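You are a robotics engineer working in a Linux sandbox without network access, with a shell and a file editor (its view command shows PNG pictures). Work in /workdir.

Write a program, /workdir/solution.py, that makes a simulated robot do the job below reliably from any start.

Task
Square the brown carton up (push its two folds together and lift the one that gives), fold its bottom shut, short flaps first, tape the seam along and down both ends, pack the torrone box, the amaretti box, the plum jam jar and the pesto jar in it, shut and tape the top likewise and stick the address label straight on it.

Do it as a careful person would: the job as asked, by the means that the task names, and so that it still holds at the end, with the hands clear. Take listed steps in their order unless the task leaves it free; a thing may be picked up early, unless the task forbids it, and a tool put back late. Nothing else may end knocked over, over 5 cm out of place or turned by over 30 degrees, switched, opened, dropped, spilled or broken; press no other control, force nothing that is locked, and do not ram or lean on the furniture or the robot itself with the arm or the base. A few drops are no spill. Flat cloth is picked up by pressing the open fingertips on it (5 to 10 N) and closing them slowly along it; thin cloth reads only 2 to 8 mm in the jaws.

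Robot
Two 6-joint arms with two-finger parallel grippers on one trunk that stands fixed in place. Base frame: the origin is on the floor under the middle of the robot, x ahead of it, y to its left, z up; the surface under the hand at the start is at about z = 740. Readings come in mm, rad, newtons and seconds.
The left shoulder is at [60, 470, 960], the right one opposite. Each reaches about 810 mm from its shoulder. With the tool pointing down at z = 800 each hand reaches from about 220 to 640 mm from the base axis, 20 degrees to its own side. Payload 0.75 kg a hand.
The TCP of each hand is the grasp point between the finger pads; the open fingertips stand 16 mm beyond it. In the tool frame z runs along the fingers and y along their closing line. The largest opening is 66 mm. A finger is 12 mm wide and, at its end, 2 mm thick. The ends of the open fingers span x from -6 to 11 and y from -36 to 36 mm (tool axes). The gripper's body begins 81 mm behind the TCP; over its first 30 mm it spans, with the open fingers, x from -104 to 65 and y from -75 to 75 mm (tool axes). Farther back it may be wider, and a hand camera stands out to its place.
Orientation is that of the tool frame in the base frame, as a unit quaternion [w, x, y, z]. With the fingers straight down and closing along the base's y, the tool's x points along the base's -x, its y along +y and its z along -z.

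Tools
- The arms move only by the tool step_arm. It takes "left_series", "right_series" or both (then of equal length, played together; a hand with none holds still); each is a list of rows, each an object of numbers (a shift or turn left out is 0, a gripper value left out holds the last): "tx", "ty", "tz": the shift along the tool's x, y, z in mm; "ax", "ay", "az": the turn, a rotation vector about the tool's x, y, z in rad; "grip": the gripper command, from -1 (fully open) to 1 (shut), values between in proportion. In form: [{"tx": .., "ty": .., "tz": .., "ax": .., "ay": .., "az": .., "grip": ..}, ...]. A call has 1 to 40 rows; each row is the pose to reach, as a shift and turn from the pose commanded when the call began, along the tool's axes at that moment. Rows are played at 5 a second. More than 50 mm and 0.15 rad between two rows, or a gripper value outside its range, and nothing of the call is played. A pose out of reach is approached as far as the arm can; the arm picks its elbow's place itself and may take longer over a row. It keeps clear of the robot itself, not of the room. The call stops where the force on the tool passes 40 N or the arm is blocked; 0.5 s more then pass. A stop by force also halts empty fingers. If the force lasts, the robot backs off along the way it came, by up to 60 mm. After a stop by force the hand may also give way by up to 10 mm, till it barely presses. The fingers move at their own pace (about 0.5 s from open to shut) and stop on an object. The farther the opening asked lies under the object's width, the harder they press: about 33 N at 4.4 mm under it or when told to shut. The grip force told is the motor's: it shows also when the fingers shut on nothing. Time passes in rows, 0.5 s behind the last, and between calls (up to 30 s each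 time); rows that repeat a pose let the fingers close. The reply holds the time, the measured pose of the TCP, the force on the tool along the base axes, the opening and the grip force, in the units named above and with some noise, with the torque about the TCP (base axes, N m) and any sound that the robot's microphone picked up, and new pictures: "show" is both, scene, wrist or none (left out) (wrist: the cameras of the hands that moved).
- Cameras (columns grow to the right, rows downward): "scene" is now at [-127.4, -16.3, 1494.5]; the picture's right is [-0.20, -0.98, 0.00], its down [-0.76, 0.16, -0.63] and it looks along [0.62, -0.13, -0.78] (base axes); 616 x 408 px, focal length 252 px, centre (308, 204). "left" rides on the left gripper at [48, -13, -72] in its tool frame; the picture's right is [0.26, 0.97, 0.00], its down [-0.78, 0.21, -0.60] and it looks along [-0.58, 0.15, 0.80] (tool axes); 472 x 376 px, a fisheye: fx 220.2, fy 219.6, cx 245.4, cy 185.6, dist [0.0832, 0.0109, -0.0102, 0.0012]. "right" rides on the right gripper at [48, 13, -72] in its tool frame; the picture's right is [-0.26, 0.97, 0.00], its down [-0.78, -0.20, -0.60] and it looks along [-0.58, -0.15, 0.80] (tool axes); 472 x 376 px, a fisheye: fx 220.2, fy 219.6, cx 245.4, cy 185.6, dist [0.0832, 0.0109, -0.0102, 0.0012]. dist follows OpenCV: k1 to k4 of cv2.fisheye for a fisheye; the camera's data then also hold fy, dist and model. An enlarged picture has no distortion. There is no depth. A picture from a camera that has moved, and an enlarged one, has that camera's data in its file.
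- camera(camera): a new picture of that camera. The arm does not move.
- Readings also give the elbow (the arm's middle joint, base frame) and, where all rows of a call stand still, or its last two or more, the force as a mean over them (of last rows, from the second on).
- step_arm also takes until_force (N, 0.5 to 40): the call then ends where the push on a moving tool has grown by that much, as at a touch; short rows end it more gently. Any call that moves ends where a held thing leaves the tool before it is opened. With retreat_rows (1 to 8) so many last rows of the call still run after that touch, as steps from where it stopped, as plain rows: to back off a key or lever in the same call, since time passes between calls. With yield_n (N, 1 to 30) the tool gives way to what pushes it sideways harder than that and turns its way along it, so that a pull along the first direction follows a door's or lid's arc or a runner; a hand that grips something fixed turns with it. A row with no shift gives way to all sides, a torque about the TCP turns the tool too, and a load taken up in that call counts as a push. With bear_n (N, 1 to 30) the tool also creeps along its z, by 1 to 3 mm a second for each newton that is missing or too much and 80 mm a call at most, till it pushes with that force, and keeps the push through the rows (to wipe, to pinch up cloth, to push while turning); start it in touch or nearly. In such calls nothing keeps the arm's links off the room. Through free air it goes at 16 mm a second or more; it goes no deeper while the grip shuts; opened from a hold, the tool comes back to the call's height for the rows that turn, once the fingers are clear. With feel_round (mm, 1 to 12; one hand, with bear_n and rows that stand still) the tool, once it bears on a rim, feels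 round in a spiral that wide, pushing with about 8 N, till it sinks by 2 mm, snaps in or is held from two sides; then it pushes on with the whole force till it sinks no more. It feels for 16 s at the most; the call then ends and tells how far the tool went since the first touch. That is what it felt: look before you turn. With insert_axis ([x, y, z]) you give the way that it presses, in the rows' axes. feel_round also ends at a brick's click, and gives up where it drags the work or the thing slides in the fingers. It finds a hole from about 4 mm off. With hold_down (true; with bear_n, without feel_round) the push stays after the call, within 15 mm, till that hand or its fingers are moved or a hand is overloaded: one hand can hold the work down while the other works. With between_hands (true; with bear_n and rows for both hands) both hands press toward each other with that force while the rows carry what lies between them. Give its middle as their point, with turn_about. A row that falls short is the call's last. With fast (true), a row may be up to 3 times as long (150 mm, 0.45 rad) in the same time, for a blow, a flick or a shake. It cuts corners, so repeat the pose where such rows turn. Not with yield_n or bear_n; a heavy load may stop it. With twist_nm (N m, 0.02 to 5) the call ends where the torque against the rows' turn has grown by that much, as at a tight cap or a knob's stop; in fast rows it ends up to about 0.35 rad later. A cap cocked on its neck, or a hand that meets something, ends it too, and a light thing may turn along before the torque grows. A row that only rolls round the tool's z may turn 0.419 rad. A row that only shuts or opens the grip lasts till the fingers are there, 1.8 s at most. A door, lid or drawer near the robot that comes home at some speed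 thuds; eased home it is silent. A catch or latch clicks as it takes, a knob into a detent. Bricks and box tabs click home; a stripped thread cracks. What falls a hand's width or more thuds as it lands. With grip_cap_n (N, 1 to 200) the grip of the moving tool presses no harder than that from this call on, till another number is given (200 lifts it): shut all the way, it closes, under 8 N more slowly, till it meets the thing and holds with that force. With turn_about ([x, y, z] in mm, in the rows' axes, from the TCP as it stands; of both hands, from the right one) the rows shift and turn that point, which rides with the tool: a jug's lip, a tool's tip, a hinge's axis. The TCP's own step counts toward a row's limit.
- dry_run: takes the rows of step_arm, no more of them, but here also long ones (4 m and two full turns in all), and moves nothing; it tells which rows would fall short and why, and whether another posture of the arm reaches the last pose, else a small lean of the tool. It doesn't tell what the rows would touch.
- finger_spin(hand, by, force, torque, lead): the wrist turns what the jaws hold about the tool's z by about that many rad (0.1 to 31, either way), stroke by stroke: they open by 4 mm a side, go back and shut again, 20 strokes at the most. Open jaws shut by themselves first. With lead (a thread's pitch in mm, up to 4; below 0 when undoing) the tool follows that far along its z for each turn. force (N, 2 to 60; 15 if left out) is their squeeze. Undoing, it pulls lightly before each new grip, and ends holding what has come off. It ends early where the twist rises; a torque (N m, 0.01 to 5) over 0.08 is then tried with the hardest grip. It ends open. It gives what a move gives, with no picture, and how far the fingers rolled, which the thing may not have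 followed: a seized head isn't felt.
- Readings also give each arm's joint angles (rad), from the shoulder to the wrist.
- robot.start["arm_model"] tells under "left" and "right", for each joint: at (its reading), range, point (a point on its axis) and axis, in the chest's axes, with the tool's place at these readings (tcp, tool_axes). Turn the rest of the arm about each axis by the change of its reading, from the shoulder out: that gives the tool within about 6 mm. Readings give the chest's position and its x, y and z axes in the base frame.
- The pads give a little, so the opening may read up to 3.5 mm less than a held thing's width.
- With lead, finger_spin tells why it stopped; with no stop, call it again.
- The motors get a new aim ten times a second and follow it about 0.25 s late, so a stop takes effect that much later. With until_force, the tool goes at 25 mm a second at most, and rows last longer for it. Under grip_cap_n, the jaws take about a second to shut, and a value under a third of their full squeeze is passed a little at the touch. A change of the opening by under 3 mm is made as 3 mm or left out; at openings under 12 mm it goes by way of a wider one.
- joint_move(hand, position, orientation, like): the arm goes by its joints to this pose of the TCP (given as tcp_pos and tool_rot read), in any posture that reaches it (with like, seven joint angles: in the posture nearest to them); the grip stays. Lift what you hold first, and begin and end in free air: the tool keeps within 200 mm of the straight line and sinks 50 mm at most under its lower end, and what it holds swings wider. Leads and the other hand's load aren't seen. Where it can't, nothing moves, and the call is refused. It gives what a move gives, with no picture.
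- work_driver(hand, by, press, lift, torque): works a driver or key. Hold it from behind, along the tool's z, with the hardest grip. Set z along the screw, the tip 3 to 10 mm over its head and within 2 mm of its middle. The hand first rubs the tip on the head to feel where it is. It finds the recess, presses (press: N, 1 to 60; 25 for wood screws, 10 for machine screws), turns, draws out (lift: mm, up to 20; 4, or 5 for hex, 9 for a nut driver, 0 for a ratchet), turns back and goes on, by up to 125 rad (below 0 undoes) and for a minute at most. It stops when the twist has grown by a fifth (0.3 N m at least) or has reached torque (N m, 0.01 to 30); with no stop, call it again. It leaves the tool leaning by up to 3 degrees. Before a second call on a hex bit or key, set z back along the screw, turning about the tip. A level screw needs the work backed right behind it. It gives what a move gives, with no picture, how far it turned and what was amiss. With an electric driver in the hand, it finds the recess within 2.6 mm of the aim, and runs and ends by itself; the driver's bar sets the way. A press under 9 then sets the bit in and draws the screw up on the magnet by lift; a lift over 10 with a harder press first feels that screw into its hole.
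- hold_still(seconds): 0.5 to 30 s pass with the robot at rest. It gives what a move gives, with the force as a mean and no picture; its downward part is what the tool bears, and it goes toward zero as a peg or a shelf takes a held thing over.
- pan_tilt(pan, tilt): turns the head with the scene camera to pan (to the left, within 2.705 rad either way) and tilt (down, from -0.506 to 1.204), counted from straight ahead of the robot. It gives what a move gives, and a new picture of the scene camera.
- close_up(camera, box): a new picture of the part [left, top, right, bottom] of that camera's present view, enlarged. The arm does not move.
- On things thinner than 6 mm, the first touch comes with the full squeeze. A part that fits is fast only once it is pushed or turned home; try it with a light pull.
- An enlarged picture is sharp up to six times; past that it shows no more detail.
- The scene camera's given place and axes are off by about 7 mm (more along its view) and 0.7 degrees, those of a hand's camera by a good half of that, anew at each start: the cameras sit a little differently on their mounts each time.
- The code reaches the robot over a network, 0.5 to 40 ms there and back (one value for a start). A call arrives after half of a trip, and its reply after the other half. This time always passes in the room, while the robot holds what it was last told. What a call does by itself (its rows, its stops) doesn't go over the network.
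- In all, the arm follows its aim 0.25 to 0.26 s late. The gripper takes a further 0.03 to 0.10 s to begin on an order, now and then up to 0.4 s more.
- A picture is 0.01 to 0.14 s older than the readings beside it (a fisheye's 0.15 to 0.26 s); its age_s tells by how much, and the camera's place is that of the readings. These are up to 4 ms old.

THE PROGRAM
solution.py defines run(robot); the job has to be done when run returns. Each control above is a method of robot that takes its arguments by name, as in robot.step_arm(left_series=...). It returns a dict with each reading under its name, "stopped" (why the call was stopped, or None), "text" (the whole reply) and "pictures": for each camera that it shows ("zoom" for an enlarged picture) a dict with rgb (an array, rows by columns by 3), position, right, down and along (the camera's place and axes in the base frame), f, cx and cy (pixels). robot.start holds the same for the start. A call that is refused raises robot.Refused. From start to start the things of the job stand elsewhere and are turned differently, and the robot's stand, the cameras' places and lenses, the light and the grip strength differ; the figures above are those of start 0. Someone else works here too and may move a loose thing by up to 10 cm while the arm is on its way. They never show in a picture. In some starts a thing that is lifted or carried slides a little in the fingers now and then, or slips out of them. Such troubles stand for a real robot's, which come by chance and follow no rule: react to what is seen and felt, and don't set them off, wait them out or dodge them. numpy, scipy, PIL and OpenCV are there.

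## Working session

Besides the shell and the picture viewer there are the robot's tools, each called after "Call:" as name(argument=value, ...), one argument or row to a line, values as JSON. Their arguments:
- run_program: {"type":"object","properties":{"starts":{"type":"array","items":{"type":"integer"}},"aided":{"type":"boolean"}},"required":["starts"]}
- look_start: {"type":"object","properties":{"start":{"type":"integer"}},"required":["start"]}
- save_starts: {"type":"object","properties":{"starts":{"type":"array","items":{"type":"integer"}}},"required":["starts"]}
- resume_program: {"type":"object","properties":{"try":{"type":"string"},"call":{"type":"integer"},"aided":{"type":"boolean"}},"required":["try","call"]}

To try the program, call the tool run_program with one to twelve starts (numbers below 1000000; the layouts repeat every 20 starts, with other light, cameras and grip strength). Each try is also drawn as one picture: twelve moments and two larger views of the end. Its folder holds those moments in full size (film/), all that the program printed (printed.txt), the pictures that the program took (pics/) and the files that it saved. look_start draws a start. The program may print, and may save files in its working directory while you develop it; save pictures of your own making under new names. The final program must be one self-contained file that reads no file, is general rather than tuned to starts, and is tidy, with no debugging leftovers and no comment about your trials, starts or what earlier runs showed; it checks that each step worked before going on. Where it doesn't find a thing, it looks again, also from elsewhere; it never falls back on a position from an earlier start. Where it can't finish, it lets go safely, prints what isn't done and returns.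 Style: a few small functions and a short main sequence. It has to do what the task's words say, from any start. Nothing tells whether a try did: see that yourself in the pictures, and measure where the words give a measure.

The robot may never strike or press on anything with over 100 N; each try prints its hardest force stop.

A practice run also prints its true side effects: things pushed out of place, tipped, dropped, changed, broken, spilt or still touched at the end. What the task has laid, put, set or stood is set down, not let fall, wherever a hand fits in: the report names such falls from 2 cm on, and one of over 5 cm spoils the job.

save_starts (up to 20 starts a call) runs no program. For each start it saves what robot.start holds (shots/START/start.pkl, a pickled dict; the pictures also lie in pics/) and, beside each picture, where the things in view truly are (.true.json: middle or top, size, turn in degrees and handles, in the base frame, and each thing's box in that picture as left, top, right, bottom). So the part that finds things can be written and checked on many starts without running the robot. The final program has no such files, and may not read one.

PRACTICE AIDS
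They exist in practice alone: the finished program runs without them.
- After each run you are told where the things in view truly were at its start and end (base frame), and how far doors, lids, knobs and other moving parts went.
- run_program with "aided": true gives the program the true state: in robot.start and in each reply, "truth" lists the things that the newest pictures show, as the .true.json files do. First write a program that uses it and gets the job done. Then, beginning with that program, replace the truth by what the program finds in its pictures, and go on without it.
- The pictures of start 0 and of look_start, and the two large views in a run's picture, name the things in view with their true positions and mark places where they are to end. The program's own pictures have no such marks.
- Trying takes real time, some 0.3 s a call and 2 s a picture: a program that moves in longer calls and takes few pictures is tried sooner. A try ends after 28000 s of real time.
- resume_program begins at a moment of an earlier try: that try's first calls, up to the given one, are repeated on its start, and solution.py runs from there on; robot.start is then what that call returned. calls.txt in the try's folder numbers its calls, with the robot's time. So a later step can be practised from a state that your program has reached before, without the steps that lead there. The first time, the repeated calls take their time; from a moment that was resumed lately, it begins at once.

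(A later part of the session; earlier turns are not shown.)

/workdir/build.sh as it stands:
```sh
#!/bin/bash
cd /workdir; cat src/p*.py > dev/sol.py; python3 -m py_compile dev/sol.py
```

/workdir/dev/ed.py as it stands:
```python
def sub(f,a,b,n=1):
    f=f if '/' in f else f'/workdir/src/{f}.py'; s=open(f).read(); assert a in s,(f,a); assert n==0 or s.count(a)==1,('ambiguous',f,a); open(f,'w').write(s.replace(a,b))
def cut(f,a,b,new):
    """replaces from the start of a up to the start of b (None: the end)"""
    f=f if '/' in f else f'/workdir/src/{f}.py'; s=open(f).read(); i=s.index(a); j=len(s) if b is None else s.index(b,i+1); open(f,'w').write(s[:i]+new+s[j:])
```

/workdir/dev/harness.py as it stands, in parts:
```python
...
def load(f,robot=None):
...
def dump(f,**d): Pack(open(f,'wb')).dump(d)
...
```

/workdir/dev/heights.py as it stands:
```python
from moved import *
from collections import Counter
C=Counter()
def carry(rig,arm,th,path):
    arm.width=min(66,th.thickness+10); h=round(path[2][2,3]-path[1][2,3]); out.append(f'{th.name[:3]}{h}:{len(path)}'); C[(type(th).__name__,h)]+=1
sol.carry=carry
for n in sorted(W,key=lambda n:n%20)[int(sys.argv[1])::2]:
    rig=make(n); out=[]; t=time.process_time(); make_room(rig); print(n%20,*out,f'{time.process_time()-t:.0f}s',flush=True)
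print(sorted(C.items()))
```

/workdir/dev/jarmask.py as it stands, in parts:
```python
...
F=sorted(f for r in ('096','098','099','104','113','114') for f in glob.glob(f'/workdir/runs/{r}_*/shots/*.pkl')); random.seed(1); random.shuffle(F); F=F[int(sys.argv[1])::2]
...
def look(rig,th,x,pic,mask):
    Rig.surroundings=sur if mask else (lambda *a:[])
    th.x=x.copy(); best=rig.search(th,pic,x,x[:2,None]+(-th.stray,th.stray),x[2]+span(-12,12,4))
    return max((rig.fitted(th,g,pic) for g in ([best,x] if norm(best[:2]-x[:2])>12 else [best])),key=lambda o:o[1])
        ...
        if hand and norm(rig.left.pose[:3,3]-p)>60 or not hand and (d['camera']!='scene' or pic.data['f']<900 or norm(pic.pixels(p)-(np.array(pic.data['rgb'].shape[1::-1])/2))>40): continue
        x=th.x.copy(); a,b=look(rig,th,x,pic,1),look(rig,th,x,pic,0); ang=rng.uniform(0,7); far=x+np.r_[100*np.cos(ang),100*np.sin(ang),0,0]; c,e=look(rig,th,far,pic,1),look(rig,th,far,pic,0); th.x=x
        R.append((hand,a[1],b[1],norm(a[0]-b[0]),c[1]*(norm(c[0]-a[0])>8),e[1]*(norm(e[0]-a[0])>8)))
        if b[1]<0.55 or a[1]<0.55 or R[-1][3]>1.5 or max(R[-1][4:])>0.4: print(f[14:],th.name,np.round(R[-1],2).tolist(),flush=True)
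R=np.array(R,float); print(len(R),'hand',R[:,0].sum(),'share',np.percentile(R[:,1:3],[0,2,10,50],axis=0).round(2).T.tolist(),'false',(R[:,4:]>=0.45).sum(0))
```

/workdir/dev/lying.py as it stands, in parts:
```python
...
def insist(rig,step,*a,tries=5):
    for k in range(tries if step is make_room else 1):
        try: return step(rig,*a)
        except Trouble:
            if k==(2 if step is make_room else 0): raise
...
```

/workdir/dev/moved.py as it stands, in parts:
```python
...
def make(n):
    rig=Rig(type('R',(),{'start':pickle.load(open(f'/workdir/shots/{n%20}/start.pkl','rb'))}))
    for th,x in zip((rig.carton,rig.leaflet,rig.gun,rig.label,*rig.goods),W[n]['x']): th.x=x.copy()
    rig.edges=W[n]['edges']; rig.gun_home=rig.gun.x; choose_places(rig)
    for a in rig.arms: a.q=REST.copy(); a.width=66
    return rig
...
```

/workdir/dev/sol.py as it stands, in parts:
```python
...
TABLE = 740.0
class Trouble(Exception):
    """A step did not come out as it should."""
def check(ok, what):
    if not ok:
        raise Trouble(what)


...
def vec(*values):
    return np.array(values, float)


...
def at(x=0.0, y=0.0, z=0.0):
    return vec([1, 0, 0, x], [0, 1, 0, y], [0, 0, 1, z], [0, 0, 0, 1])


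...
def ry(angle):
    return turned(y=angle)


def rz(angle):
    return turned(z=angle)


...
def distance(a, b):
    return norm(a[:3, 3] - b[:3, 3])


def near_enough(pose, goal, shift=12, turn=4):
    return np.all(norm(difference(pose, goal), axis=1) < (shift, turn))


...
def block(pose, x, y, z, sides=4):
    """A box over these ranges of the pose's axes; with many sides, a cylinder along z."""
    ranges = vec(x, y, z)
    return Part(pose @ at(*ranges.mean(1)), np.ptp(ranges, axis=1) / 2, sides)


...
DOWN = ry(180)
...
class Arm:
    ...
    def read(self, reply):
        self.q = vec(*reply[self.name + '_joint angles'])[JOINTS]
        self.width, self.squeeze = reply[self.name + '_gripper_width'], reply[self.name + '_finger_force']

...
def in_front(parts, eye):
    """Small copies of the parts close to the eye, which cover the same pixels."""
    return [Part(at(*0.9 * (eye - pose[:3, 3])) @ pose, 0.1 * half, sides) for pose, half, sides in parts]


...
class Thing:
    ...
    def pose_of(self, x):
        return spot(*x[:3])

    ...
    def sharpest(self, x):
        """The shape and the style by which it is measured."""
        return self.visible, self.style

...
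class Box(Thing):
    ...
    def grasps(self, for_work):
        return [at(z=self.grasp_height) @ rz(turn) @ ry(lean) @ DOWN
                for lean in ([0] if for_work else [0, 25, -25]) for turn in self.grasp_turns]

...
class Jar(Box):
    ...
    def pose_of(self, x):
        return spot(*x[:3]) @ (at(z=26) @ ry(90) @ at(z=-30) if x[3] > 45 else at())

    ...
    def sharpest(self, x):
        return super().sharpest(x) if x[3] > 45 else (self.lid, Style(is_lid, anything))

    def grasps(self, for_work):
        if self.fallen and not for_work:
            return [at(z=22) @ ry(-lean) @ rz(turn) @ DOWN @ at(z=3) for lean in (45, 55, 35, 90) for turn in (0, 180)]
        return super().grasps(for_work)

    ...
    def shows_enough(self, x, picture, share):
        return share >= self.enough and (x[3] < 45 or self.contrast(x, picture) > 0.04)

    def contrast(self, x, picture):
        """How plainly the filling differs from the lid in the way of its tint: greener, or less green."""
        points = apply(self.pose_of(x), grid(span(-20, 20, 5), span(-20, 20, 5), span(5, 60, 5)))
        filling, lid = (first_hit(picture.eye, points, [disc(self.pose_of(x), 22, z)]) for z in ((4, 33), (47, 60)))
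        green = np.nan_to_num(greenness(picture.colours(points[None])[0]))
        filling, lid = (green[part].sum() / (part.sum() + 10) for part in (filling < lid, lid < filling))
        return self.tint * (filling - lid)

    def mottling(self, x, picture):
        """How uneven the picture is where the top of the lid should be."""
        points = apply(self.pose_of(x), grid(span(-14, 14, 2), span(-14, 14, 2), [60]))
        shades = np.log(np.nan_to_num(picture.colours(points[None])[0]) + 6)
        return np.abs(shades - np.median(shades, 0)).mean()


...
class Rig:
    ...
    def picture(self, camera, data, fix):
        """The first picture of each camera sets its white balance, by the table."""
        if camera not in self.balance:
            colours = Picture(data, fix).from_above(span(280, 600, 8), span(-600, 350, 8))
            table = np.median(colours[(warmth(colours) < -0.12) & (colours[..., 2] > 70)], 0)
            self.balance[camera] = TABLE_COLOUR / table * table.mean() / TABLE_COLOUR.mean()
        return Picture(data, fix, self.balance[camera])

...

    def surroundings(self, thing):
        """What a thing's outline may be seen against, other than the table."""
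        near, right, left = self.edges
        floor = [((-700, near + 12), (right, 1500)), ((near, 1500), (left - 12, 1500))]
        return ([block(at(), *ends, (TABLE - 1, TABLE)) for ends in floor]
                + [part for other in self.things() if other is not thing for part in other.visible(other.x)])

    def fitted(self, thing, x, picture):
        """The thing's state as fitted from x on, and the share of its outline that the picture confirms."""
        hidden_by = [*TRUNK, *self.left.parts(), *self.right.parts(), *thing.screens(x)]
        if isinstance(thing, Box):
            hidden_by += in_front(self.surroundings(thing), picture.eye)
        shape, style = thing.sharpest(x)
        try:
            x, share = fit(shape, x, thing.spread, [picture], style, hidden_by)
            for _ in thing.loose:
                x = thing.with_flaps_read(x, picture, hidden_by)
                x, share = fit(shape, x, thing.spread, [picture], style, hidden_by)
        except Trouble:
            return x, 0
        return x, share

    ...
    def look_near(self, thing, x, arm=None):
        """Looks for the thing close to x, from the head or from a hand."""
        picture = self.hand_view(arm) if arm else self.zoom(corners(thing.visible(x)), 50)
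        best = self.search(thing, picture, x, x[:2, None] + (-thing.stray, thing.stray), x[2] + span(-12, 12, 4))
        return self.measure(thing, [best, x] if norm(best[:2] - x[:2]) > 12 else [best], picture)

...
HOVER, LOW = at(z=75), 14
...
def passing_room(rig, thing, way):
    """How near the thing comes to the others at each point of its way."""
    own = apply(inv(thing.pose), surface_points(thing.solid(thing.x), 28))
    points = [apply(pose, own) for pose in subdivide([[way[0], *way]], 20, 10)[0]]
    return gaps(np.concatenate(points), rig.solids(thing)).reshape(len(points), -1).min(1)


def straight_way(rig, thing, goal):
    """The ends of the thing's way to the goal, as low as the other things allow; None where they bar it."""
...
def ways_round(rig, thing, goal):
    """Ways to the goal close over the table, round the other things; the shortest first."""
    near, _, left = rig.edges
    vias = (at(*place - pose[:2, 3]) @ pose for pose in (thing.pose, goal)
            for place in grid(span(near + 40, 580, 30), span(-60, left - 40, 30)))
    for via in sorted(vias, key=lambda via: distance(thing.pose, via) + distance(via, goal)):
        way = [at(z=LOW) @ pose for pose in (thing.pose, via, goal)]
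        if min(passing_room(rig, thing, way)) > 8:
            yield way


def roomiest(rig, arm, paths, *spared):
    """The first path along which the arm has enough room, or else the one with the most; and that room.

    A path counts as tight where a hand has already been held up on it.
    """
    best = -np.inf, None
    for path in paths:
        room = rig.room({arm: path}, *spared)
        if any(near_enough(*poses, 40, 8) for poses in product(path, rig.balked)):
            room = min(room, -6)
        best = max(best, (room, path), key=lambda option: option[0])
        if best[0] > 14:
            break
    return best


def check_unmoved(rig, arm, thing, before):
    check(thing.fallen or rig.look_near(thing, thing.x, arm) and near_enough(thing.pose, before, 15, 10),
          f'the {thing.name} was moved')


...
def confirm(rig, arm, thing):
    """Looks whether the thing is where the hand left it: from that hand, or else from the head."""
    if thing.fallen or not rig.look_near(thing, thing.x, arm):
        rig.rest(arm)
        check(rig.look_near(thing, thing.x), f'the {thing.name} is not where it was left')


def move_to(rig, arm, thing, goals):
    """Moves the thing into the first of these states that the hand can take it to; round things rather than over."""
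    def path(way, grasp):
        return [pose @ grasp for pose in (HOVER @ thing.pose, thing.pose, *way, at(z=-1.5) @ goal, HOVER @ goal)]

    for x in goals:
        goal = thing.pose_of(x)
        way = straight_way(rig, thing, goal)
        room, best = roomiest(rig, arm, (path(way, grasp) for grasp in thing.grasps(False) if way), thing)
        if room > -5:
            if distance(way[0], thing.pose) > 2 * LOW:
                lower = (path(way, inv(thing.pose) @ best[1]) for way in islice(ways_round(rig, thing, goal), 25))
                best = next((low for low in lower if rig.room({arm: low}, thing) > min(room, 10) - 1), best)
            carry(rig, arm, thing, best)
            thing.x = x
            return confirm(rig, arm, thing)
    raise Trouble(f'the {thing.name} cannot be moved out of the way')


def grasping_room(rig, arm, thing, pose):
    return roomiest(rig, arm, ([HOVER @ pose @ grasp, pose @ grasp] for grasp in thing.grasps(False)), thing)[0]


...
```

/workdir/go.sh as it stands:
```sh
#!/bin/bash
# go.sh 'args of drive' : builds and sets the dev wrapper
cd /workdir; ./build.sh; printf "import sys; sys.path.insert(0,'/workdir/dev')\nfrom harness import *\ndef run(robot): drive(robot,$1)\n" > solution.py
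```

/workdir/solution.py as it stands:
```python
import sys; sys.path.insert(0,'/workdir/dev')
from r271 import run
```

```bash
cd /workdir/dev && sed -i 's/else (lambda \*a:\[\])/else (lambda *a:sur(*a)[2:])/; s/if b\[1\]<0.55 or a\[1\]<0.55 or R\[-1\]\[3\]>1.5 or max(R\[-1\]\[4:\])>0.4/if b[1]<0.66 or a[1]<0.66 or R[-1][3]>1.5/' jarmask.py && (python3 jarmask.py 0 > /tmp/h0 2>&1 & python3 jarmask.py 1 > /tmp/h1 2>&1; wait); tail -25 /tmp/h0; tail -25 /tmp/h1
```

```text
114_start271/shots/0203.pkl plum jam jar [1.0, 0.44, 0.93, 1.17, 0.07, 0.07]
104_start251/shots/0227.pkl plum jam jar [1.0, 0.73, 0.96, 1.9, 0.0, 0.0]
104_start251/shots/0206.pkl pesto jar [1.0, 0.68, 0.9, 4.28, 0.0, 0.0]
098_start213/shots/0689.pkl pesto jar [0.0, 0.0, 0.18, 4.41, 0.0, 0.38]
098_start216/shots/0180.pkl plum jam jar [0.0, 0.58, 0.58, 0.0, 0.97, 0.97]
099_start231/shots/0185.pkl pesto jar [1.0, 0.56, 0.94, 0.57, 0.0, 0.06]
098_start216/shots/0173.pkl plum jam jar [1.0, 0.04, 0.04, 0.0, 0.08, 0.06]
098_start222/shots/0194.pkl plum jam jar [1.0, 0.88, 0.92, 1.71, 0.04, 0.41]
104_start242/shots/0165.pkl pesto jar [1.0, 0.52, 1.0, 0.3, 0.28, 0.43]
099_start236/shots/0689.pkl pesto jar [1.0, 0.92, 0.76, 2.08, 0.0, 0.0]
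260 hand 182.0 share [[0.0, 0.6, 0.88, 0.98], [0.04, 0.8, 0.9, 0.98]] false [23 41]
113_start271/shots/0219.pkl plum jam jar [1.0, 0.6, 0.92, 0.64, 0.0, 0.0]
098_start213/shots/0681.pkl pesto jar [1.0, 0.4, 0.4, 0.0, 0.0, 0.0]
114_start271/shots/0187.pkl plum jam jar [1.0, 0.44, 0.93, 0.42, 0.0, 0.2]
104_start242/shots/0203.pkl plum jam jar [1.0, 0.78, 0.98, 6.26, 0.0, 0.15]
104_start242/shots/0168.pkl pesto jar [1.0, 0.24, 0.94, 3.3, 0.08, 0.0]
113_start271/shots/0195.pkl pesto jar [1.0, 0.48, 0.96, 0.58, 0.0, 0.18]
099_start231/shots/0212.pkl plum jam jar [1.0, 0.6, 0.96, 0.54, 0.0, 0.0]
259 hand 189.0 share [[0.24, 0.62, 0.87, 0.98], [0.4, 0.8, 0.9, 0.98]] false [19 32]
```

```bash
cd /workdir/dev && python3 - <<'E'
s=open('jarmask.py').read()
i=s.index("        x=th.x.copy(); a,b=")
s=s[:i]+'''        x=th.x.copy(); b=look(rig,th,x,pic,0); R.append((hand,1,b[1],th.mottling(b[0],pic),th.contrast(b[0],pic),norm(b[0]-x),f))
        for _ in range(3):
            ang=rng.uniform(0,7); far=x+np.r_[vec(np.cos(ang),np.sin(ang))*rng.uniform(70,105),0,0]; e=look(rig,th,far,pic,0)
            if norm(e[0]-b[0])>8: R.append((hand,0,e[1],th.mottling(e[0],pic),th.contrast(e[0],pic),norm(e[0]-b[0]),f))
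        th.x=x
pickle.dump(R,open(f'/tmp/jm{sys.argv[1]}.pkl','wb'))
'''
open('jarmask2.py','w').write(s)
E
(python3 jarmask2.py 0 > /tmp/h0 2>&1 & python3 jarmask2.py 1 > /tmp/h1 2>&1; wait); cat /tmp/h0 /tmp/h1; python3 - <<'E'
import pickle,numpy as np
np.set_printoptions(precision=2,suppress=True,linewidth=200)
L=pickle.load(open('/tmp/jm0.pkl','rb'))+pickle.load(open('/tmp/jm1.pkl','rb')); R=np.array([r[:6] for r in L],float)
for hand in (0,1):
    T=R[(R[:,0]==hand)&(R[:,1]==1)]; F=R[(R[:,0]==hand)&(R[:,1]==0)]; n=len(F); F=F[F[:,2]>=.45]
    print('hand',hand,'true',len(T),'false',len(F),'of',n)
    print(np.percentile(T[:,2:],[0,1,3,10,50,90,97,99,100],axis=0).T); print(np.percentile(F[:,2:],[0,10,25,50,75,90,100],axis=0).T)
    for th in (.5,.55,.6,.65,.7): print(th,(T[:,2]<th).sum(),(F[:,2]>=th).sum(),end=' | ')
    print()
    for k,th in ((1,.45),(1,.5),(2,.4),(2,.45)): print(k,th,(T[:,2]-k*T[:,3]<th).sum(),(F[:,2]-k*F[:,3]>=th).sum(),end=' | ')
    print()
for r in L:
    if r[1] and (r[2]<.75 or r[3]>.15): print(r[6][14:],np.array(r[:6],float))
E
```

```text
hand 0 true 148 false 72 of 202
[[ 0.18  0.71  0.94  0.98  1.    1.    1.    1.    1.  ]
 [ 0.    0.    0.    0.01  0.02  0.05  0.07  0.08  0.42]
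 [-0.01 -0.    0.    0.05  0.14  0.25  0.27  0.29  0.29]
 [ 0.01  0.01  0.02  0.05  1.38  6.41 14.19 68.46 78.94]]
[[  0.46   0.48   0.54   0.62   0.69   0.87   1.  ]
 [  0.01   0.04   0.15   0.24   0.35   0.43   1.23]
 [ -0.2   -0.1   -0.06  -0.04   0.02   0.08   0.26]
 [  9.38  19.53  31.53  41.38  48.11  92.9  159.25]]
0.5 1 63 | 0.55 1 51 | 0.6 2 44 | 0.65 2 27 | 0.7 2 18 | 
1 0.45 2 24 | 1 0.5 2 18 | 2 0.4 2 14 | 2 0.45 2 9 | 
hand 1 true 371 false 52 of 421
[[ 0.04  0.75  0.82  0.88  0.96  1.    1.    1.    1.  ]
 [ 0.01  0.02  0.04  0.06  0.11  0.2   0.22  0.26  0.84]
 [-0.03 -0.03 -0.02 -0.    0.07  0.22  0.28  0.29  0.3 ]
 [ 0.03  0.08  0.14  0.24  1.41  4.54  6.94  8.81 77.18]]
[[  0.45   0.48   0.5    0.54   0.61   0.7    1.  ]
 [  0.01   0.05   0.08   0.15   0.33   0.54   1.19]
 [ -0.15  -0.07  -0.05  -0.01   0.03   0.05   0.07]
 [  9.64  46.78  85.14  94.44 104.8  123.66 150.45]]
0.5 2 42 | 0.55 2 22 | 0.6 2 17 | 0.65 2 8 | 0.7 2 6 | 
1 0.45 2 17 | 1 0.5 2 9 | 2 0.4 4 12 | 2 0.45 9 9 | 
098_start213/shots/0215.pkl [1.   1.   0.96 0.21 0.2  0.34]
098_start222/shots/0190.pkl [1.   1.   0.98 0.21 0.16 4.36]
099_start239/shots/0625.pkl [1.   1.   0.7  0.05 0.24 6.63]
104_start242/shots/0208.pkl [1.   1.   0.96 0.16 0.04 6.98]
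098_start222/shots/0665.pkl [1.   1.   1.   0.16 0.03 0.89]
104_start242/shots/0663.pkl [1.   1.   0.98 0.15 0.17 3.35]
104_start251/shots/0227.pkl [1.   1.   0.96 0.18 0.11 1.7 ]
098_start220/shots/0176.pkl [ 1.    1.    0.98  0.18 -0.02  4.73]
099_start225/shots/0192.pkl [1.   1.   0.94 0.18 0.2  0.75]
104_start249/shots/0669.pkl [1.   1.   0.96 0.22 0.2  0.22]
104_start251/shots/0664.pkl [1.   1.   0.98 0.2  0.04 0.62]
099_start239/shots/0169.pkl [1.   1.   0.94 0.2  0.19 0.88]
098_start204/shots/0294.pkl [1.   1.   1.   0.16 0.28 0.21]
104_start244/shots/0186.pkl [1.   1.   0.96 0.15 0.01 4.78]
099_start228/shots/0203.pkl [1.   1.   0.9  0.16 0.19 5.09]
104_start245/shots/0168.pkl [1.   1.   1.   0.18 0.   0.14]
104_start249/shots/0248.pkl [1.   1.   0.94 0.17 0.2  2.12]
099_start230/shots/0626.pkl [1.   1.   0.82 0.17 0.2  3.15]
098_start213/shots/0689.pkl [ 0.    1.    0.18  0.01 -0.01 50.1 ]
098_start216/shots/0180.pkl [ 0.    1.    0.58  0.42 -0.   65.75]
098_start204/shots/0315.pkl [ 1.    1.    0.96  0.16 -0.    1.99]
098_start221/shots/0191.pkl [1.   1.   0.94 0.21 0.14 0.33]
098_start219/shots/0163.pkl [1.   1.   0.98 0.16 0.18 3.05]
104_start244/shots/0191.pkl [1.   1.   1.   0.2  0.04 0.08]
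104_start240/shots/0217.pkl [1.   1.   0.94 0.25 0.15 0.85]
104_start245/shots/0193.pkl [1.   1.   0.96 0.18 0.18 0.81]
104_start248/shots/0646.pkl [1.   1.   1.   0.22 0.18 0.61]
104_start240/shots/0193.pkl [ 1.    1.    1.    0.15 -0.    0.23]
104_start248/shots/0641.pkl [1.   1.   0.84 0.16 0.17 3.12]
104_start243/shots/0188.pkl [1.   1.   1.   0.15 0.05 0.66]
098_start219/shots/0168.pkl [1.   1.   0.98 0.21 0.18 0.77]
099_start228/shots/0663.pkl [1.   1.   0.88 0.16 0.21 7.54]
098_start216/shots/0195.pkl [1.   1.   0.98 0.22 0.17 7.14]
098_start216/shots/0173.pkl [ 1.    1.    0.04  0.17  0.02 75.75]
098_start222/shots/0194.pkl [1.   1.   0.92 0.27 0.14 0.72]
099_start239/shots/0187.pkl [1.   1.   1.   0.2  0.02 0.98]
099_start224/shots/0189.pkl [1.   1.   1.   0.2  0.03 0.91]
098_start218/shots/0236.pkl [1.   1.   1.   0.17 0.3  0.12]
098_start213/shots/0168.pkl [ 1.    1.    0.96  0.16 -0.    1.4 ]
098_start221/shots/0188.pkl [1.   1.   0.96 0.21 0.16 1.22]
104_start242/shots/0694.pkl [1.   1.   1.   0.2  0.04 0.19]
099_start227/shots/0191.pkl [1.   1.   0.92 0.18 0.25 0.68]
104_start242/shots/0689.pkl [1.   1.   0.86 0.17 0.   2.44]
099_start230/shots/0631.pkl [1.   1.   0.9  0.21 0.18 0.94]
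098_start221/shots/0603.pkl [1.   1.   0.91 0.24 0.16 0.34]
104_start242/shots/0222.pkl [1.   1.   0.98 0.16 0.18 1.39]
113_start271/shots/0216.pkl [1.   1.   0.96 0.19 0.12 2.36]
098_start213/shots/0171.pkl [1.   1.   1.   0.2  0.01 0.21]
104_start245/shots/0674.pkl [1.   1.   1.   0.17 0.02 0.28]
104_start248/shots/0189.pkl [1.   1.   0.98 0.26 0.14 0.33]
099_start230/shots/0233.pkl [1.   1.   0.82 0.15 0.16 1.21]
098_start213/shots/0192.pkl [1.   1.   1.   0.2  0.03 0.78]
098_start214/shots/0177.pkl [1.   1.   0.94 0.17 0.22 1.02]
099_start229/shots/0211.pkl [1.   1.   0.98 0.21 0.18 0.69]
099_start235/shots/0192.pkl [1.   1.   0.92 0.2  0.18 2.32]
098_start216/shots/0212.pkl [1.   1.   1.   0.15 0.22 2.35]
099_start225/shots/0167.pkl [1.   1.   0.98 0.16 0.02 3.57]
098_start216/shots/0198.pkl [1.   1.   0.94 0.27 0.12 0.32]
098_start222/shots/0638.pkl [1.   1.   0.96 0.2  0.22 1.42]
099_start225/shots/0170.pkl [1.   1.   1.   0.2  0.04 0.5 ]
098_start217/shots/0191.pkl [1.   1.   1.   0.16 0.04 0.35]
098_start217/shots/0670.pkl [1.   1.   1.   0.19 0.04 0.49]
113_start271/shots/0219.pkl [1.   1.   0.92 0.2  0.07 0.4 ]
099_start227/shots/0168.pkl [1.   1.   0.96 0.15 0.   0.34]
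098_start213/shots/0681.pkl [ 1.    1.    0.4   0.84  0.   77.18]
099_start223/shots/0696.pkl [1.   1.   0.88 0.16 0.04 3.87]
099_start228/shots/0177.pkl [1.   1.   0.94 0.4  0.03 2.33]
098_start214/shots/0180.pkl [1.   1.   0.94 0.18 0.2  0.82]
098_start221/shots/0628.pkl [1.   1.   0.98 0.21 0.04 0.03]
099_start235/shots/0187.pkl [1.   1.   0.74 0.15 0.22 3.24]
104_start249/shots/0664.pkl [1.   1.   0.96 0.17 0.17 2.78]
104_start242/shots/0182.pkl [ 1.    1.    1.    0.16 -0.02  1.38]
098_start220/shots/0181.pkl [ 1.    1.    0.9   0.2  -0.02  0.68]
104_start244/shots/0647.pkl [1.   1.   0.92 0.19 0.19 0.38]
098_start219/shots/0192.pkl [1.   1.   0.94 0.19 0.02 0.15]
104_start249/shots/0268.pkl [1.   1.   0.94 0.17 0.18 2.01]
099_start229/shots/0189.pkl [1.   1.   1.   0.17 0.   0.81]
098_start220/shots/0206.pkl [1.   1.   0.88 0.23 0.21 0.29]
104_start242/shots/0668.pkl [1.   1.   0.98 0.22 0.17 0.42]
113_start271/shots/0234.pkl [1.   1.   1.   0.16 0.19 1.8 ]
099_start229/shots/0206.pkl [1.   1.   0.92 0.17 0.19 2.16]
099_start223/shots/0199.pkl [1.   1.   0.98 0.18 0.07 0.33]
104_start243/shots/0165.pkl [1.   1.   0.88 0.19 0.23 0.77]
098_start212/shots/0231.pkl [1.   1.   1.   0.17 0.01 0.08]
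099_start228/shots/0182.pkl [1.   1.   0.96 0.22 0.06 1.1 ]
098_start212/shots/0210.pkl [1.   1.   0.92 0.21 0.2  0.75]
098_start220/shots/0201.pkl [1.   1.   0.88 0.2  0.22 3.8 ]
098_start212/shots/0205.pkl [1.   1.   0.84 0.16 0.2  2.35]
098_start215/shots/0207.pkl [1.   1.   1.   0.15 0.03 0.55]
098_start204/shots/0320.pkl [1.   1.   1.   0.17 0.01 1.14]
099_start228/shots/0208.pkl [1.   1.   1.   0.22 0.18 0.65]
104_start251/shots/0642.pkl [1.   1.   0.98 0.23 0.16 0.29]
099_start236/shots/0176.pkl [1.   1.   0.94 0.22 0.17 8.05]
099_start225/shots/0189.pkl [1.   1.   0.96 0.15 0.19 3.38]
104_start251/shots/0232.pkl [1.   1.   0.98 0.2  0.06 1.91]
099_start230/shots/0219.pkl [1.   1.   0.92 0.19 0.19 0.91]
099_start224/shots/0627.pkl [1.   1.   0.96 0.15 0.16 0.2 ]
098_start215/shots/0185.pkl [1.   1.   0.92 0.2  0.21 1.17]
099_start223/shots/0173.pkl [1.   1.   0.96 0.21 0.2  0.77]
099_start229/shots/0186.pkl [ 1.    1.    0.94  0.15 -0.    2.92]
104_start251/shots/0659.pkl [1.   1.   0.96 0.15 0.01 4.23]
104_start248/shots/0202.pkl [1.   1.   0.92 0.17 0.18 0.75]
104_start240/shots/0212.pkl [1.   1.   0.86 0.15 0.21 2.9 ]
104_start249/shots/0252.pkl [1.   1.   0.96 0.2  0.21 0.83]
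098_start213/shots/0210.pkl [1.   1.   0.86 0.19 0.21 1.26]
104_start248/shots/0184.pkl [1.   1.   0.94 0.16 0.15 2.84]
```

```bash
cd /workdir/dev && python3 - <<'E'
from ed import *
sub('p8','''    A path counts as tight where a hand has already been held up on it.
''','''    A path counts as the tighter, the more often a hand has been held up or has lost sight of its work on it.
''')
sub('p8','''        room = rig.room({arm: path}, *spared)
        if any(near_enough(*poses, 40, 8) for poses in product(path, rig.balked)):
            room = min(room, -6)
''','''        setbacks = sum(any(near_enough(pose, balked, 40, 8) for pose in path) for balked in rig.balked)
        room = min(rig.room({arm: path}, *spared), -3.5 * setbacks if setbacks else np.inf)
''')
sub('p8','''    check(thing.fallen or rig.look_near(thing, thing.x, arm) and near_enough(thing.pose, before, 15, 10),
          f'the {thing.name} was moved')
''','''    if not (thing.fallen or rig.look_near(thing, thing.x, arm)):
        rig.balked.append(arm.pose)
        raise Trouble(f'the {thing.name} is not to be seen under the hand')
    check(near_enough(thing.pose, before, 15, 10), f'the {thing.name} was moved')
''')
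sub('p4','''        return share >= self.enough and (x[3] < 45 or self.contrast(x, picture) > 0.04)
''','''        if x[3] > 45:
            return share >= self.enough and self.contrast(x, picture) > 0.04
        return share - self.mottling(x, picture) >= self.enough
''')
sub('p4','''            return [at(z=22) @ ry(-lean) @ rz(turn) @ DOWN @ at(z=3) for lean in (45, 55, 35, 90) for turn in (0, 180)]
''','''            return [at(z=22) @ rz(roll) @ ry(-lean) @ rz(turn) @ DOWN @ at(z=3)
                    for roll, lean, turn in product((0, 25, -25), (45, 55, 35, 90), (0, 180))]
''')
sub('p5','''    def surroundings(self, thing):
        """What a thing's outline may be seen against, other than the table."""
        near, right, left = self.edges
        floor = [((-700, near + 12), (right, 1500)), ((near, 1500), (left - 12, 1500))]
        return ([block(at(), *ends, (TABLE - 1, TABLE)) for ends in floor]
''','''    def surroundings(self, thing, style):
        """What would mislead the search for a thing's outline behind it: other things, and for some the floor."""
        near, right, left = self.edges
        floor = [((-700, near + 12), (right, 1500)), ((near, 1500), (left - 12, 1500))]
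        return ([block(at(), *ends, (TABLE - 1, TABLE)) for ends in floor if style.outside is not anything]
''')
sub('p5','''        if isinstance(thing, Box):
            hidden_by += in_front(self.surroundings(thing), picture.eye)
        shape, style = thing.sharpest(x)
''','''        shape, style = thing.sharpest(x)
        if isinstance(thing, Box):
            hidden_by += in_front(self.surroundings(thing, style), picture.eye)
''')
E
cd ..; ./build.sh; grep -n "surroundings" src/*.py | cut -c1-120; cat > dev/lying1.py <<'E'
from lying import *
cases=[(11,3,194,12,255),(11,3,205,13,-90),(11,3,215,60,-60),(11,3,215,60,0),(11,3,215,60,180),(19,2,218,211,-97),(11,2,210,-70,90),(4,2,205,105,90),(8,3,220,110,100),(4,2,225,105,135)]
for l,g,x,y,yaw in cases[int(sys.argv[1])::2]:
    n=next(n for n in W if n%20==l); rig=make(n); th=rig.goods[g]; th.x=vec(x,y,yaw,90); out=[]; t=time.process_time()
    def carry(rig,arm,th,p):
        arm.width=min(66,th.thickness+10); out.append('%s%.0f:%d room %.0f'%(th.name[:3],p[2][2,3]-p[1][2,3],len(p),rig.room({arm:p},th)))
    sol.carry=carry
    try: insist(rig,make_room); r='ok'
    except Trouble as e: r=e
    print(l,th.name,x,y,yaw,r,out[1:],f'{time.process_time()-t:.0f}s',flush=True)
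E
cd dev; (timeout 500 python3 lying1.py 0 > /tmp/h0 2>&1 & timeout 500 python3 lying1.py 1 > /tmp/h1 2>&1; wait); cat /tmp/h0 /tmp/h1
```

```text
src/p5.py:202:    def surroundings(self, thing, style):
src/p5.py:214:            hidden_by += in_front(self.surroundings(thing, style), picture.eye)
11 pesto jar 194 12 255 the pesto jar cannot be moved out of the way ['ama14:6 room 25', 'tor14:6 room -4', 'plu95:6 room 3'] 50s
11 pesto jar 215 60 -60 ok ['ama14:6 room 25', 'tor14:6 room -4', 'pes14:6 room -5', 'plu14:7 room 14'] 11s
11 pesto jar 215 60 180 ok ['ama14:6 room 25', 'tor14:6 room -4', 'pes14:6 room 8', 'pes14:6 room 17', 'plu14:7 room 14'] 20s
11 plum jam jar 210 -70 90 ok ['ama14:6 room 25', 'tor14:6 room -4', 'pes14:7 room 5', 'plu14:6 room -0'] 8s
8 pesto jar 220 110 100 ok ['tor78:6 room 30', 'pes14:6 room 3', 'plu14:6 room 26', 'ama14:6 room 9'] 9s
11 pesto jar 205 13 -90 ok ['ama14:6 room 25', 'tor14:6 room -4', 'pes14:6 room 1', 'pes14:6 room 24', 'plu14:7 room 14'] 14s
11 pesto jar 215 60 0 ok ['ama14:6 room 25', 'tor14:6 room -4', 'pes14:6 room 8', 'plu14:7 room 14'] 8s
19 plum jam jar 218 211 -97 ok ['tor14:7 room 15', 'plu14:6 room 3', 'pes14:6 room 27', 'ama14:6 room 15'] 11s
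4 plum jam jar 205 105 90 ok ['tor14:7 room 15', 'pes14:6 room 20', 'plu14:6 room 1', 'plu14:6 room 22', 'ama14:6 room 10'] 25s
4 plum jam jar 225 105 135 ok ['tor14:7 room 15', 'plu14:6 room 9', 'plu14:6 room 13', 'pes14:6 room 20', 'ama14:6 room 10'] 24s
```

```bash
cd /workdir/dev && python3 - <<'E'
from ed import *
cut('p8','def move_to','def grasping_room','''def detour(rig, arm, thing, goal, path):
    """Where the path is high or tight, a low one round the other things, if that has room; or else the path."""
    grasp, room = inv(thing.pose) @ path[1], rig.room({arm: path}, thing)
    merit = min(room, 12) - 2 if distance(*path[1:3]) > 2 * LOW else room + 1
    ways = islice(ways_round(rig, thing, goal), 25 if merit < 11 and thing is not rig.gun else 0)
    room, low = roomiest(rig, arm, ([*path[:2], *(pose @ grasp for pose in way), *path[-2:]] for way in ways), thing)
    return low if room > merit else path


def move_to(rig, arm, thing, goals):
    """Moves the thing into the first of these states that the hand can take it to."""
    for x in goals:
        start, goal = thing.pose, thing.pose_of(x)
        way = straight_way(rig, thing, goal)
        poses = way and [HOVER @ start, start, *way, at(z=-1.5) @ goal, HOVER @ goal]
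        paths = ([pose @ grasp for pose in poses] for grasp in thing.grasps(False) if way)
        room, path = roomiest(rig, arm, paths, thing)
        if room > -5:
            carry(rig, arm, thing, detour(rig, arm, thing, goal, path))
            thing.x = x
            return confirm(rig, arm, thing)
    raise Trouble(f'the {thing.name} cannot be moved out of the way')


''')
s=open('heights.py').read().replace("arm.width=min(66,th.thickness+10); h=","r=rig.room({arm:path},th); arm.width=min(66,th.thickness+10); h=").replace("{len(path)}'","{len(path)}({r:.0f})'"); open('heights.py','w').write(s)
E
cd ..; ./build.sh; cd dev; (python3 heights.py 0 > /tmp/h0 2>&1 & python3 heights.py 1 > /tmp/h1 2>&1; wait); cat /tmp/h0 /tmp/h1
```

```text
0 tap12:6(41) tor14:7(21) ama14:6(17) pes14:6(38) plu14:6(31) 8s
2 tap2:6(42) tor14:7(11) pes14:7(8) plu14:7(29) ama14:6(14) 17s
4 tap2:6(42) tor95:6(10) plu14:7(15) pes14:6(20) ama14:6(18) 13s
6 tap2:6(42) tor95:6(5) ama14:6(21) pes14:6(9) plu14:7(19) 14s
8 tap2:6(42) tor78:6(25) pes14:7(20) plu14:6(26) ama14:6(18) 9s
10 tap2:6(42) tor14:7(17) ama14:6(35) pes14:6(17) plu14:6(20) 9s
12 tap2:6(42) tor50:6(15) ama14:6(4) plu14:6(20) pes14:6(20) 9s
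14 tap2:6(42) tor95:6(12) plu14:7(17) pes14:6(38) ama14:7(16) 9s
16 tap2:6(42) tor14:7(6) ama14:6(22) plu14:7(12) pes14:6(20) 10s
18 tap12:6(34) tor14:7(23) pes14:6(38) plu95:6(18) ama14:7(26) 9s
[(('Box', 14), 15), (('Box', 50), 1), (('Box', 78), 1), (('Box', 95), 3), (('Gun', 2), 8), (('Gun', 12), 2), (('Jar', 14), 19), (('Jar', 95), 1)]
1 tap2:6(42) tor95:6(26) pes14:6(16) plu50:6(27) 11s
3 tap12:6(41) tor78:6(35) plu14:7(15) pes14:6(29) ama14:7(18) 10s
5 tap2:6(42) tor14:6(35) pes14:6(38) plu14:7(22) ama14:7(20) 6s
7 tap2:6(42) tor14:6(8) pes14:6(31) plu14:7(26) ama14:7(18) 8s
9 tap2:6(42) tor14:7(9) ama14:6(7) pes14:6(26) plu14:6(38) 9s
11 tap2:6(42) ama14:6(25) tor14:7(18) pes14:7(15) plu14:7(16) 8s
13 tap12:6(41) tor14:6(35) pes14:6(19) plu14:6(38) ama14:6(16) 6s
15 tap12:6(41) ama14:7(17) tor14:7(9) plu14:6(24) pes14:6(27) 7s
17 tap2:6(42) tor78:6(12) plu14:7(18) pes14:6(29) ama14:7(18) 10s
19 tap2:6(42) tor78:6(24) plu14:7(18) pes14:6(33) ama14:6(18) 10s
[(('Box', 14), 15), (('Box', 78), 3), (('Box', 95), 1), (('Gun', 2), 7), (('Gun', 12), 3), (('Jar', 14), 19), (('Jar', 50), 1)]
```

```bash
cd /workdir/dev && python3 - <<'E'
from ed import *
sub('p8',"        if min(passing_room(rig, thing, way)) > 8:\n            yield way","        if min(passing_room(rig, thing, way)) > 12:\n            yield way")
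E
cd ..; ./build.sh; cd dev; (python3 heights.py 0 > /tmp/h0 2>&1 & python3 heights.py 1 > /tmp/h1 2>&1; wait); cat /tmp/h0 /tmp/h1
```

```text
0 tap12:6(41) tor14:7(21) ama14:6(17) pes14:6(38) plu14:6(31) 7s
2 tap2:6(42) tor14:7(11) pes14:7(8) plu14:7(27) ama14:6(14) 15s
4 tap2:6(42) tor95:6(10) plu14:7(15) pes14:6(20) ama14:6(18) 12s
6 tap2:6(42) tor95:6(5) ama14:6(21) pes14:6(9) plu14:7(19) 13s
8 tap2:6(42) tor78:6(25) pes14:7(20) plu14:6(26) ama14:6(18) 9s
10 tap2:6(42) tor14:7(17) ama14:6(35) pes14:6(17) plu14:6(20) 9s
12 tap2:6(42) tor50:6(15) ama14:6(4) plu14:6(20) pes14:6(20) 9s
14 tap2:6(42) tor95:6(12) plu14:7(17) pes14:6(38) ama14:7(16) 9s
16 tap2:6(42) tor14:7(6) ama14:6(22) plu14:7(17) pes14:6(20) 10s
18 tap12:6(34) tor14:7(23) pes14:6(38) plu95:6(18) ama14:7(26) 9s
[(('Box', 14), 15), (('Box', 50), 1), (('Box', 78), 1), (('Box', 95), 3), (('Gun', 2), 8), (('Gun', 12), 2), (('Jar', 14), 19), (('Jar', 95), 1)]
1 tap2:6(42) tor95:6(26) pes14:6(16) plu50:6(27) 9s
3 tap12:6(41) tor78:6(35) plu14:7(15) pes14:6(29) ama14:7(18) 9s
5 tap2:6(42) tor14:6(35) pes14:6(38) plu14:7(27) ama14:7(20) 6s
7 tap2:6(42) tor14:6(8) pes14:6(31) plu14:7(27) ama14:7(18) 8s
9 tap2:6(42) tor14:7(9) ama14:6(7) pes14:6(26) plu14:6(38) 9s
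11 tap2:6(42) ama14:6(25) tor14:7(18) pes14:7(15) plu14:7(16) 7s
13 tap12:6(41) tor14:6(35) pes14:6(19) plu14:6(38) ama14:6(16) 6s
15 tap12:6(41) ama14:7(17) tor14:7(9) plu14:6(24) pes14:6(27) 7s
17 tap2:6(42) tor78:6(12) plu14:7(18) pes14:6(29) ama14:7(18) 10s
19 tap2:6(42) tor78:6(24) plu14:7(18) pes14:6(33) ama14:6(18) 10s
[(('Box', 14), 15), (('Box', 78), 3), (('Box', 95), 1), (('Gun', 2), 7), (('Gun', 12), 3), (('Jar', 14), 19), (('Jar', 50), 1)]
```

```bash
cd /workdir && ./go.sh "0,23,verbose=0,retry=True" && awk 'length>120' dev/sol.py
```

```text
(no output)
```

Call:
run_program(
  starts=[276,277,278,279,280,281,282,283,284,285,286,287],
)

```text
start 276: the program ran to its end; ended at 1306 s after 944 calls; force stops 0; side effects: none; picture: runs/115_start276/film.png
truly, at the start (base frame, mm): brown carton middle [302.0, -201.0, 742.0], turned -97.0 degrees; torrone box middle [310.0, 45.0, 755.0], turned -89.0 degrees; brown carton inside top [253.0, -195.0, 823.0], turned -97.0 degrees; amaretti box middle [407.0, 106.0, 758.0], turned 63.0 degrees; plum jam jar middle [231.0, 5.0, 770.0], turned -101.0 degrees; pesto jar middle [238.0, 104.0, 770.0], turned -76.0 degrees; address label middle [556.0, 41.0, 815.0], turned -79.0 degrees; brown carton back top flap middle [378.0, -371.0, 751.0], turned to 0.0 degrees (shut 90.0, open 0.0); brown carton back wall middle [282.0, -359.0, 751.0], turned to 178.0 degrees (shut 90.0, open 0.0); brown carton front top flap middle [398.0, -213.0, 742.0], turned to 0.0 degrees (shut 90.0, open 0.0); red tape gun middle [390.0, -578.0, 769.0], turned 22.0 degrees; brown carton left top flap middle [398.0, -177.0, 748.0], turned to 0.0 degrees (shut 90.0, open 0.0); leaflet middle [716.0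, -300.0, 873.0], turned -94.0 degrees; label feeder middle [581.0, 46.0, 777.0], turned -79.0 degrees; brown carton left wall middle [306.0, -166.0, 748.0], turned to 2.0 degrees (shut 90.0, open 0.0); brown carton left bottom flap middle [215.0, -154.0, 748.0], turned to 0.0 degrees (shut 90.0, open 0.0)
truly, at the end (base frame, mm): brown carton middle [402.0, -156.0, 797.0], turned -57.0 degrees; address label middle [375.0, -186.0, 855.0], turned -146.0 degrees; brown carton right top flap middle [376.0, -268.0, 848.0], turned to 92.2 degrees (shut 90.0, open 0.0); red tape gun middle [394.0, -578.0, 769.0], turned 21.0 degrees; brown carton right wall middle [399.0, -301.0, 797.0], turned to 87.7 degrees (shut 90.0, open 0.0); brown carton back top flap middle [303.0, -229.0, 853.0], turned to 90.2 degrees (shut 90.0, open 0.0); brown carton front top flap middle [368.0, -178.0, 853.0], turned to 90.3 degrees (shut 90.0, open 0.0); brown carton back wall middle [269.0, -251.0, 797.0], turned to 92.3 degrees (shut 90.0, open 0.0); brown carton left top flap middle [295.0, -139.0, 849.0], turned to 90.0 degrees (shut 90.0, open 0.0); leaflet middle [716.0, -300.0, 873.0], turned -94.0 degrees
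truly, parts that move: brown carton back top flap turns from 90 (shut) to 0 (open) degrees: 0 at the start, -103.2 to 90.4 on the way, 90.2 at the end; brown carton back wall turns from 90 (shut) to 0 (open) degrees: 178 at the start, 45 to 178 on the way, 92.3 at the end; brown carton front top flap turns from 90 (shut) to 0 (open) degrees: 0 at the start, -104.8 to 90.3 on the way, 90.3 at the end; brown carton left top flap turns from 90 (shut) to 0 (open) degrees: 0 at the start, -106.4 to 143.6 on the way, 90 at the end; brown carton left wall turns from 90 (shut) to 0 (open) degrees: 2 at the start, 2 to 135 on the way, 87.7 at the end; brown carton left bottom flap turns from 90 (shut) to 0 (open) degrees: 0 at the start, 0 to 162.3 on the way, 89.7 at the end; brown carton back bottom flap turns from 90 (shut) to 0 (open) degrees: 0 at the start, -0.3 to 90.6 on the way, 90 at the end; brown carton front bottom flap turns from 90 (shut) to 0 (open) degrees: 0 at the start, -0.3 to 90.5 on the way, 90 at the end

start 277: the program ran to its end; ended at 1271 s after 922 calls; force stops 0; side effects: none; picture: runs/115_start277/film.png
truly, at the start (base frame, mm): brown carton middle [345.0, -170.0, 742.0], turned -90.0 degrees; torrone box middle [310.0, 45.0, 755.0], turned -89.0 degrees; brown carton inside top [295.0, -170.0, 823.0], turned -90.0 degrees; amaretti box middle [393.0, 40.0, 758.0], turned -89.0 degrees; plum jam jar middle [223.0, 106.0, 770.0], turned 140.0 degrees; pesto jar middle [308.0, 180.0, 770.0], turned 1.0 degrees; address label middle [505.0, 40.0, 815.0], turned -90.0 degrees; brown carton front top flap middle [441.0, -170.0, 742.0], turned to 0.0 degrees (shut 90.0, open 0.0); brown carton back wall middle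 [345.0, -330.0, 751.0], turned to 178.0 degrees (shut 90.0, open 0.0); brown carton left wall middle [345.0, -135.0, 748.0], turned to 2.0 degrees (shut 90.0, open 0.0); brown carton left top flap middle [437.0, -135.0, 748.0], turned to 0.0 degrees (shut 90.0, open 0.0); brown carton back top flap middle [441.0, -330.0, 751.0], turned to 0.0 degrees (shut 90.0, open 0.0); brown carton front bottom flap middle [249.0, -170.0, 742.0], turned to 0.0 degrees (shut 90.0, open 0.0); brown carton left bottom flap middle [253.0, -135.0, 748.0], turned to 0.0 degrees (shut 90.0, open 0.0); brown carton back bottom flap middle [249.0, -330.0, 751.0], turned to 0.0 degrees (shut 90.0, open 0.0); label feeder middle [531.0, 40.0, 777.0], turned -90.0 degrees
truly, at the end (base frame, mm): brown carton middle [405.0, -155.0, 797.0], turned -58.0 degrees; address label middle [373.0, -182.0, 855.0], turned -148.0 degrees; red tape gun middle [368.0, -547.0, 769.0], turned 9.0 degrees; brown carton right top flap middle [376.0, -266.0, 848.0], turned to 92.2 degrees (shut 90.0, open 0.0); brown carton right wall middle [398.0, -300.0, 797.0], turned to 87.7 degrees (shut 90.0, open 0.0); brown carton back top flap middle [303.0, -225.0, 853.0], turned to 90.2 degrees (shut 90.0, open 0.0); brown carton front top flap middle [370.0, -176.0, 853.0], turned to 90.3 degrees (shut 90.0, open 0.0); brown carton back wall middle [269.0, -246.0, 797.0], turned to 92.3 degrees (shut 90.0, open 0.0); brown carton left top flap middle [298.0, -135.0, 849.0], turned to 90.0 degrees (shut 90.0, open 0.0)
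truly, parts that move: brown carton front top flap turns from 90 (shut) to 0 (open) degrees: 0 at the start, -105.1 to 90.3 on the way, 90.3 at the end; brown carton back wall turns from 90 (shut) to 0 (open) degrees: 178 at the start, 45 to 178 on the way, 92.3 at the end; brown carton left wall turns from 90 (shut) to 0 (open) degrees: 2 at the start, 2 to 135 on the way, 87.7 at the end; brown carton left top flap turns from 90 (shut) to 0 (open) degrees: 0 at the start, -107.9 to 143.6 on the way, 90 at the end; brown carton back top flap turns from 90 (shut) to 0 (open) degrees: 0 at the start, -103.4 to 90.3 on the way, 90.2 at the end; brown carton front bottom flap turns from 90 (shut) to 0 (open) degrees: 0 at the start, 0 to 90.5 on the way, 90 at the end; brown carton left bottom flap turns from 90 (shut) to 0 (open) degrees: 0 at the start, 0 to 161.8 on the way, 89.7 at the end; brown carton back bottom flap turns from 90 (shut) to 0 (open) degrees: 0 at the start, 0 to 90.6 on the way, 90 at the end

start 278: the program ran to its end; ended at 1277 s after 904 calls; force stops 0; side effects: none; picture: runs/115_start278/film.png
truly, at the start (base frame, mm): brown carton middle [390.0, -112.0, 742.0], turned -67.0 degrees; torrone box middle [409.0, 245.0, 755.0], turned -95.0 degrees; brown carton inside top [345.0, -131.0, 823.0], turned -67.0 degrees; amaretti box middle [524.0, 227.0, 758.0], turned -80.0 degrees; plum jam jar middle [527.0, 104.0, 770.0], turned 20.0 degrees; pesto jar middle [354.0, 94.0, 770.0], turned -74.0 degrees; address label middle [615.0, 177.0, 815.0], turned -96.0 degrees; brown carton left bottom flap middle [292.0, -116.0, 748.0], turned to 0.0 degrees (shut 90.0, open 0.0); brown carton left wall middle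 [377.0, -79.0, 748.0], turned to 2.0 degrees (shut 90.0, open 0.0); brown carton front bottom flap middle [302.0, -149.0, 742.0], turned to 0.0 degrees (shut 90.0, open 0.0); brown carton left top flap middle [462.0, -43.0, 748.0], turned to 0.0 degrees (shut 90.0, open 0.0); label feeder middle [641.0, 175.0, 777.0], turned -96.0 degrees; brown carton front top flap middle [479.0, -74.0, 742.0], turned to 0.0 degrees (shut 90.0, open 0.0); brown carton back bottom flap middle [364.0, -297.0, 751.0], turned to 0.0 degrees (shut 90.0, open 0.0); brown carton back wall middle [453.0, -259.0, 751.0], turned to 178.0 degrees (shut 90.0, open 0.0); brown carton back top flap middle [542.0, -221.0, 751.0], turned to 0.0 degrees (shut 90.0, open 0.0)
truly, at the end (base frame, mm): brown carton middle [432.0, -153.0, 797.0], turned -57.0 degrees; address label middle [397.0, -181.0, 855.0], turned -148.0 degrees; brown carton right top flap middle [405.0, -265.0, 848.0], turned to 92.1 degrees (shut 90.0, open 0.0); brown carton right wall middle [428.0, -298.0, 797.0], turned to 87.8 degrees (shut 90.0, open 0.0); red tape gun middle [500.0, -439.0, 769.0], turned -2.0 degrees; brown carton back top flap middle [332.0, -224.0, 853.0], turned to 90.2 degrees (shut 90.0, open 0.0); brown carton back wall middle [297.0, -246.0, 797.0], turned to 92.2 degrees (shut 90.0, open 0.0); brown carton front top flap middle [398.0, -175.0, 853.0], turned to 90.3 degrees (shut 90.0, open 0.0); brown carton left top flap middle [325.0, -135.0, 849.0], turned to 90.0 degrees (shut 90.0, open 0.0)
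truly, parts that move: brown carton left bottom flap turns from 90 (shut) to 0 (open) degrees: 0 at the start, 0 to 164.3 on the way, 89.7 at the end; brown carton left wall turns from 90 (shut) to 0 (open) degrees: 2 at the start, 2 to 135 on the way, 87.8 at the end; brown carton front bottom flap turns from 90 (shut) to 0 (open) degrees: 0 at the start, 0 to 90.5 on the way, 90 at the end; brown carton left top flap turns from 90 (shut) to 0 (open) degrees: 0 at the start, -109.5 to 143.4 on the way, 90 at the end; brown carton front top flap turns from 90 (shut) to 0 (open) degrees: 0 at the start, -106 to 90.3 on the way, 90.3 at the end; brown carton back bottom flap turns from 90 (shut) to 0 (open) degrees: 0 at the start, 0 to 90.6 on the way, 90 at the end; brown carton back wall turns from 90 (shut) to 0 (open) degrees: 178 at the start, 45 to 178 on the way, 92.2 at the end; brown carton back top flap turns from 90 (shut) to 0 (open) degrees: 0 at the start, -108.1 to 90.4 on the way, 90.2 at the end

start 279: the program ran to its end; ended at 1278 s after 910 calls; force stops 0; side effects: none; picture: runs/115_start279/film.png
truly, at the start (base frame, mm): brown carton middle [386.0, -151.0, 742.0], turned -124.0 degrees; torrone box middle [296.0, 94.0, 755.0], turned -91.0 degrees; brown carton inside top [345.0, -124.0, 823.0], turned -124.0 degrees; amaretti box middle [393.0, 90.0, 758.0], turned -89.0 degrees; plum jam jar middle [262.0, 219.0, 770.0], turned -55.0 degrees; pesto jar middle [379.0, 220.0, 770.0], turned -88.0 degrees; address label middle [490.0, 82.0, 815.0], turned -77.0 degrees; brown carton left bottom flap middle [329.0, -71.0, 748.0], turned to 0.0 degrees (shut 90.0, open 0.0); brown carton front bottom flap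 middle [306.0, -98.0, 742.0], turned to 0.0 degrees (shut 90.0, open 0.0); brown carton left wall middle [405.0, -122.0, 748.0], turned to 2.0 degrees (shut 90.0, open 0.0); label feeder middle [515.0, 88.0, 777.0], turned -77.0 degrees; brown carton back bottom flap middle [217.0, -230.0, 751.0], turned to 0.0 degrees (shut 90.0, open 0.0); brown carton back wall middle [297.0, -284.0, 751.0], turned to 178.0 degrees (shut 90.0, open 0.0); brown carton left top flap middle [482.0, -174.0, 748.0], turned to 0.0 degrees (shut 90.0, open 0.0); brown carton front top flap middle [466.0, -205.0, 742.0], turned to 0.0 degrees (shut 90.0, open 0.0); brown carton back top flap middle [377.0, -338.0, 751.0], turned to 0.0 degrees (shut 90.0, open 0.0)
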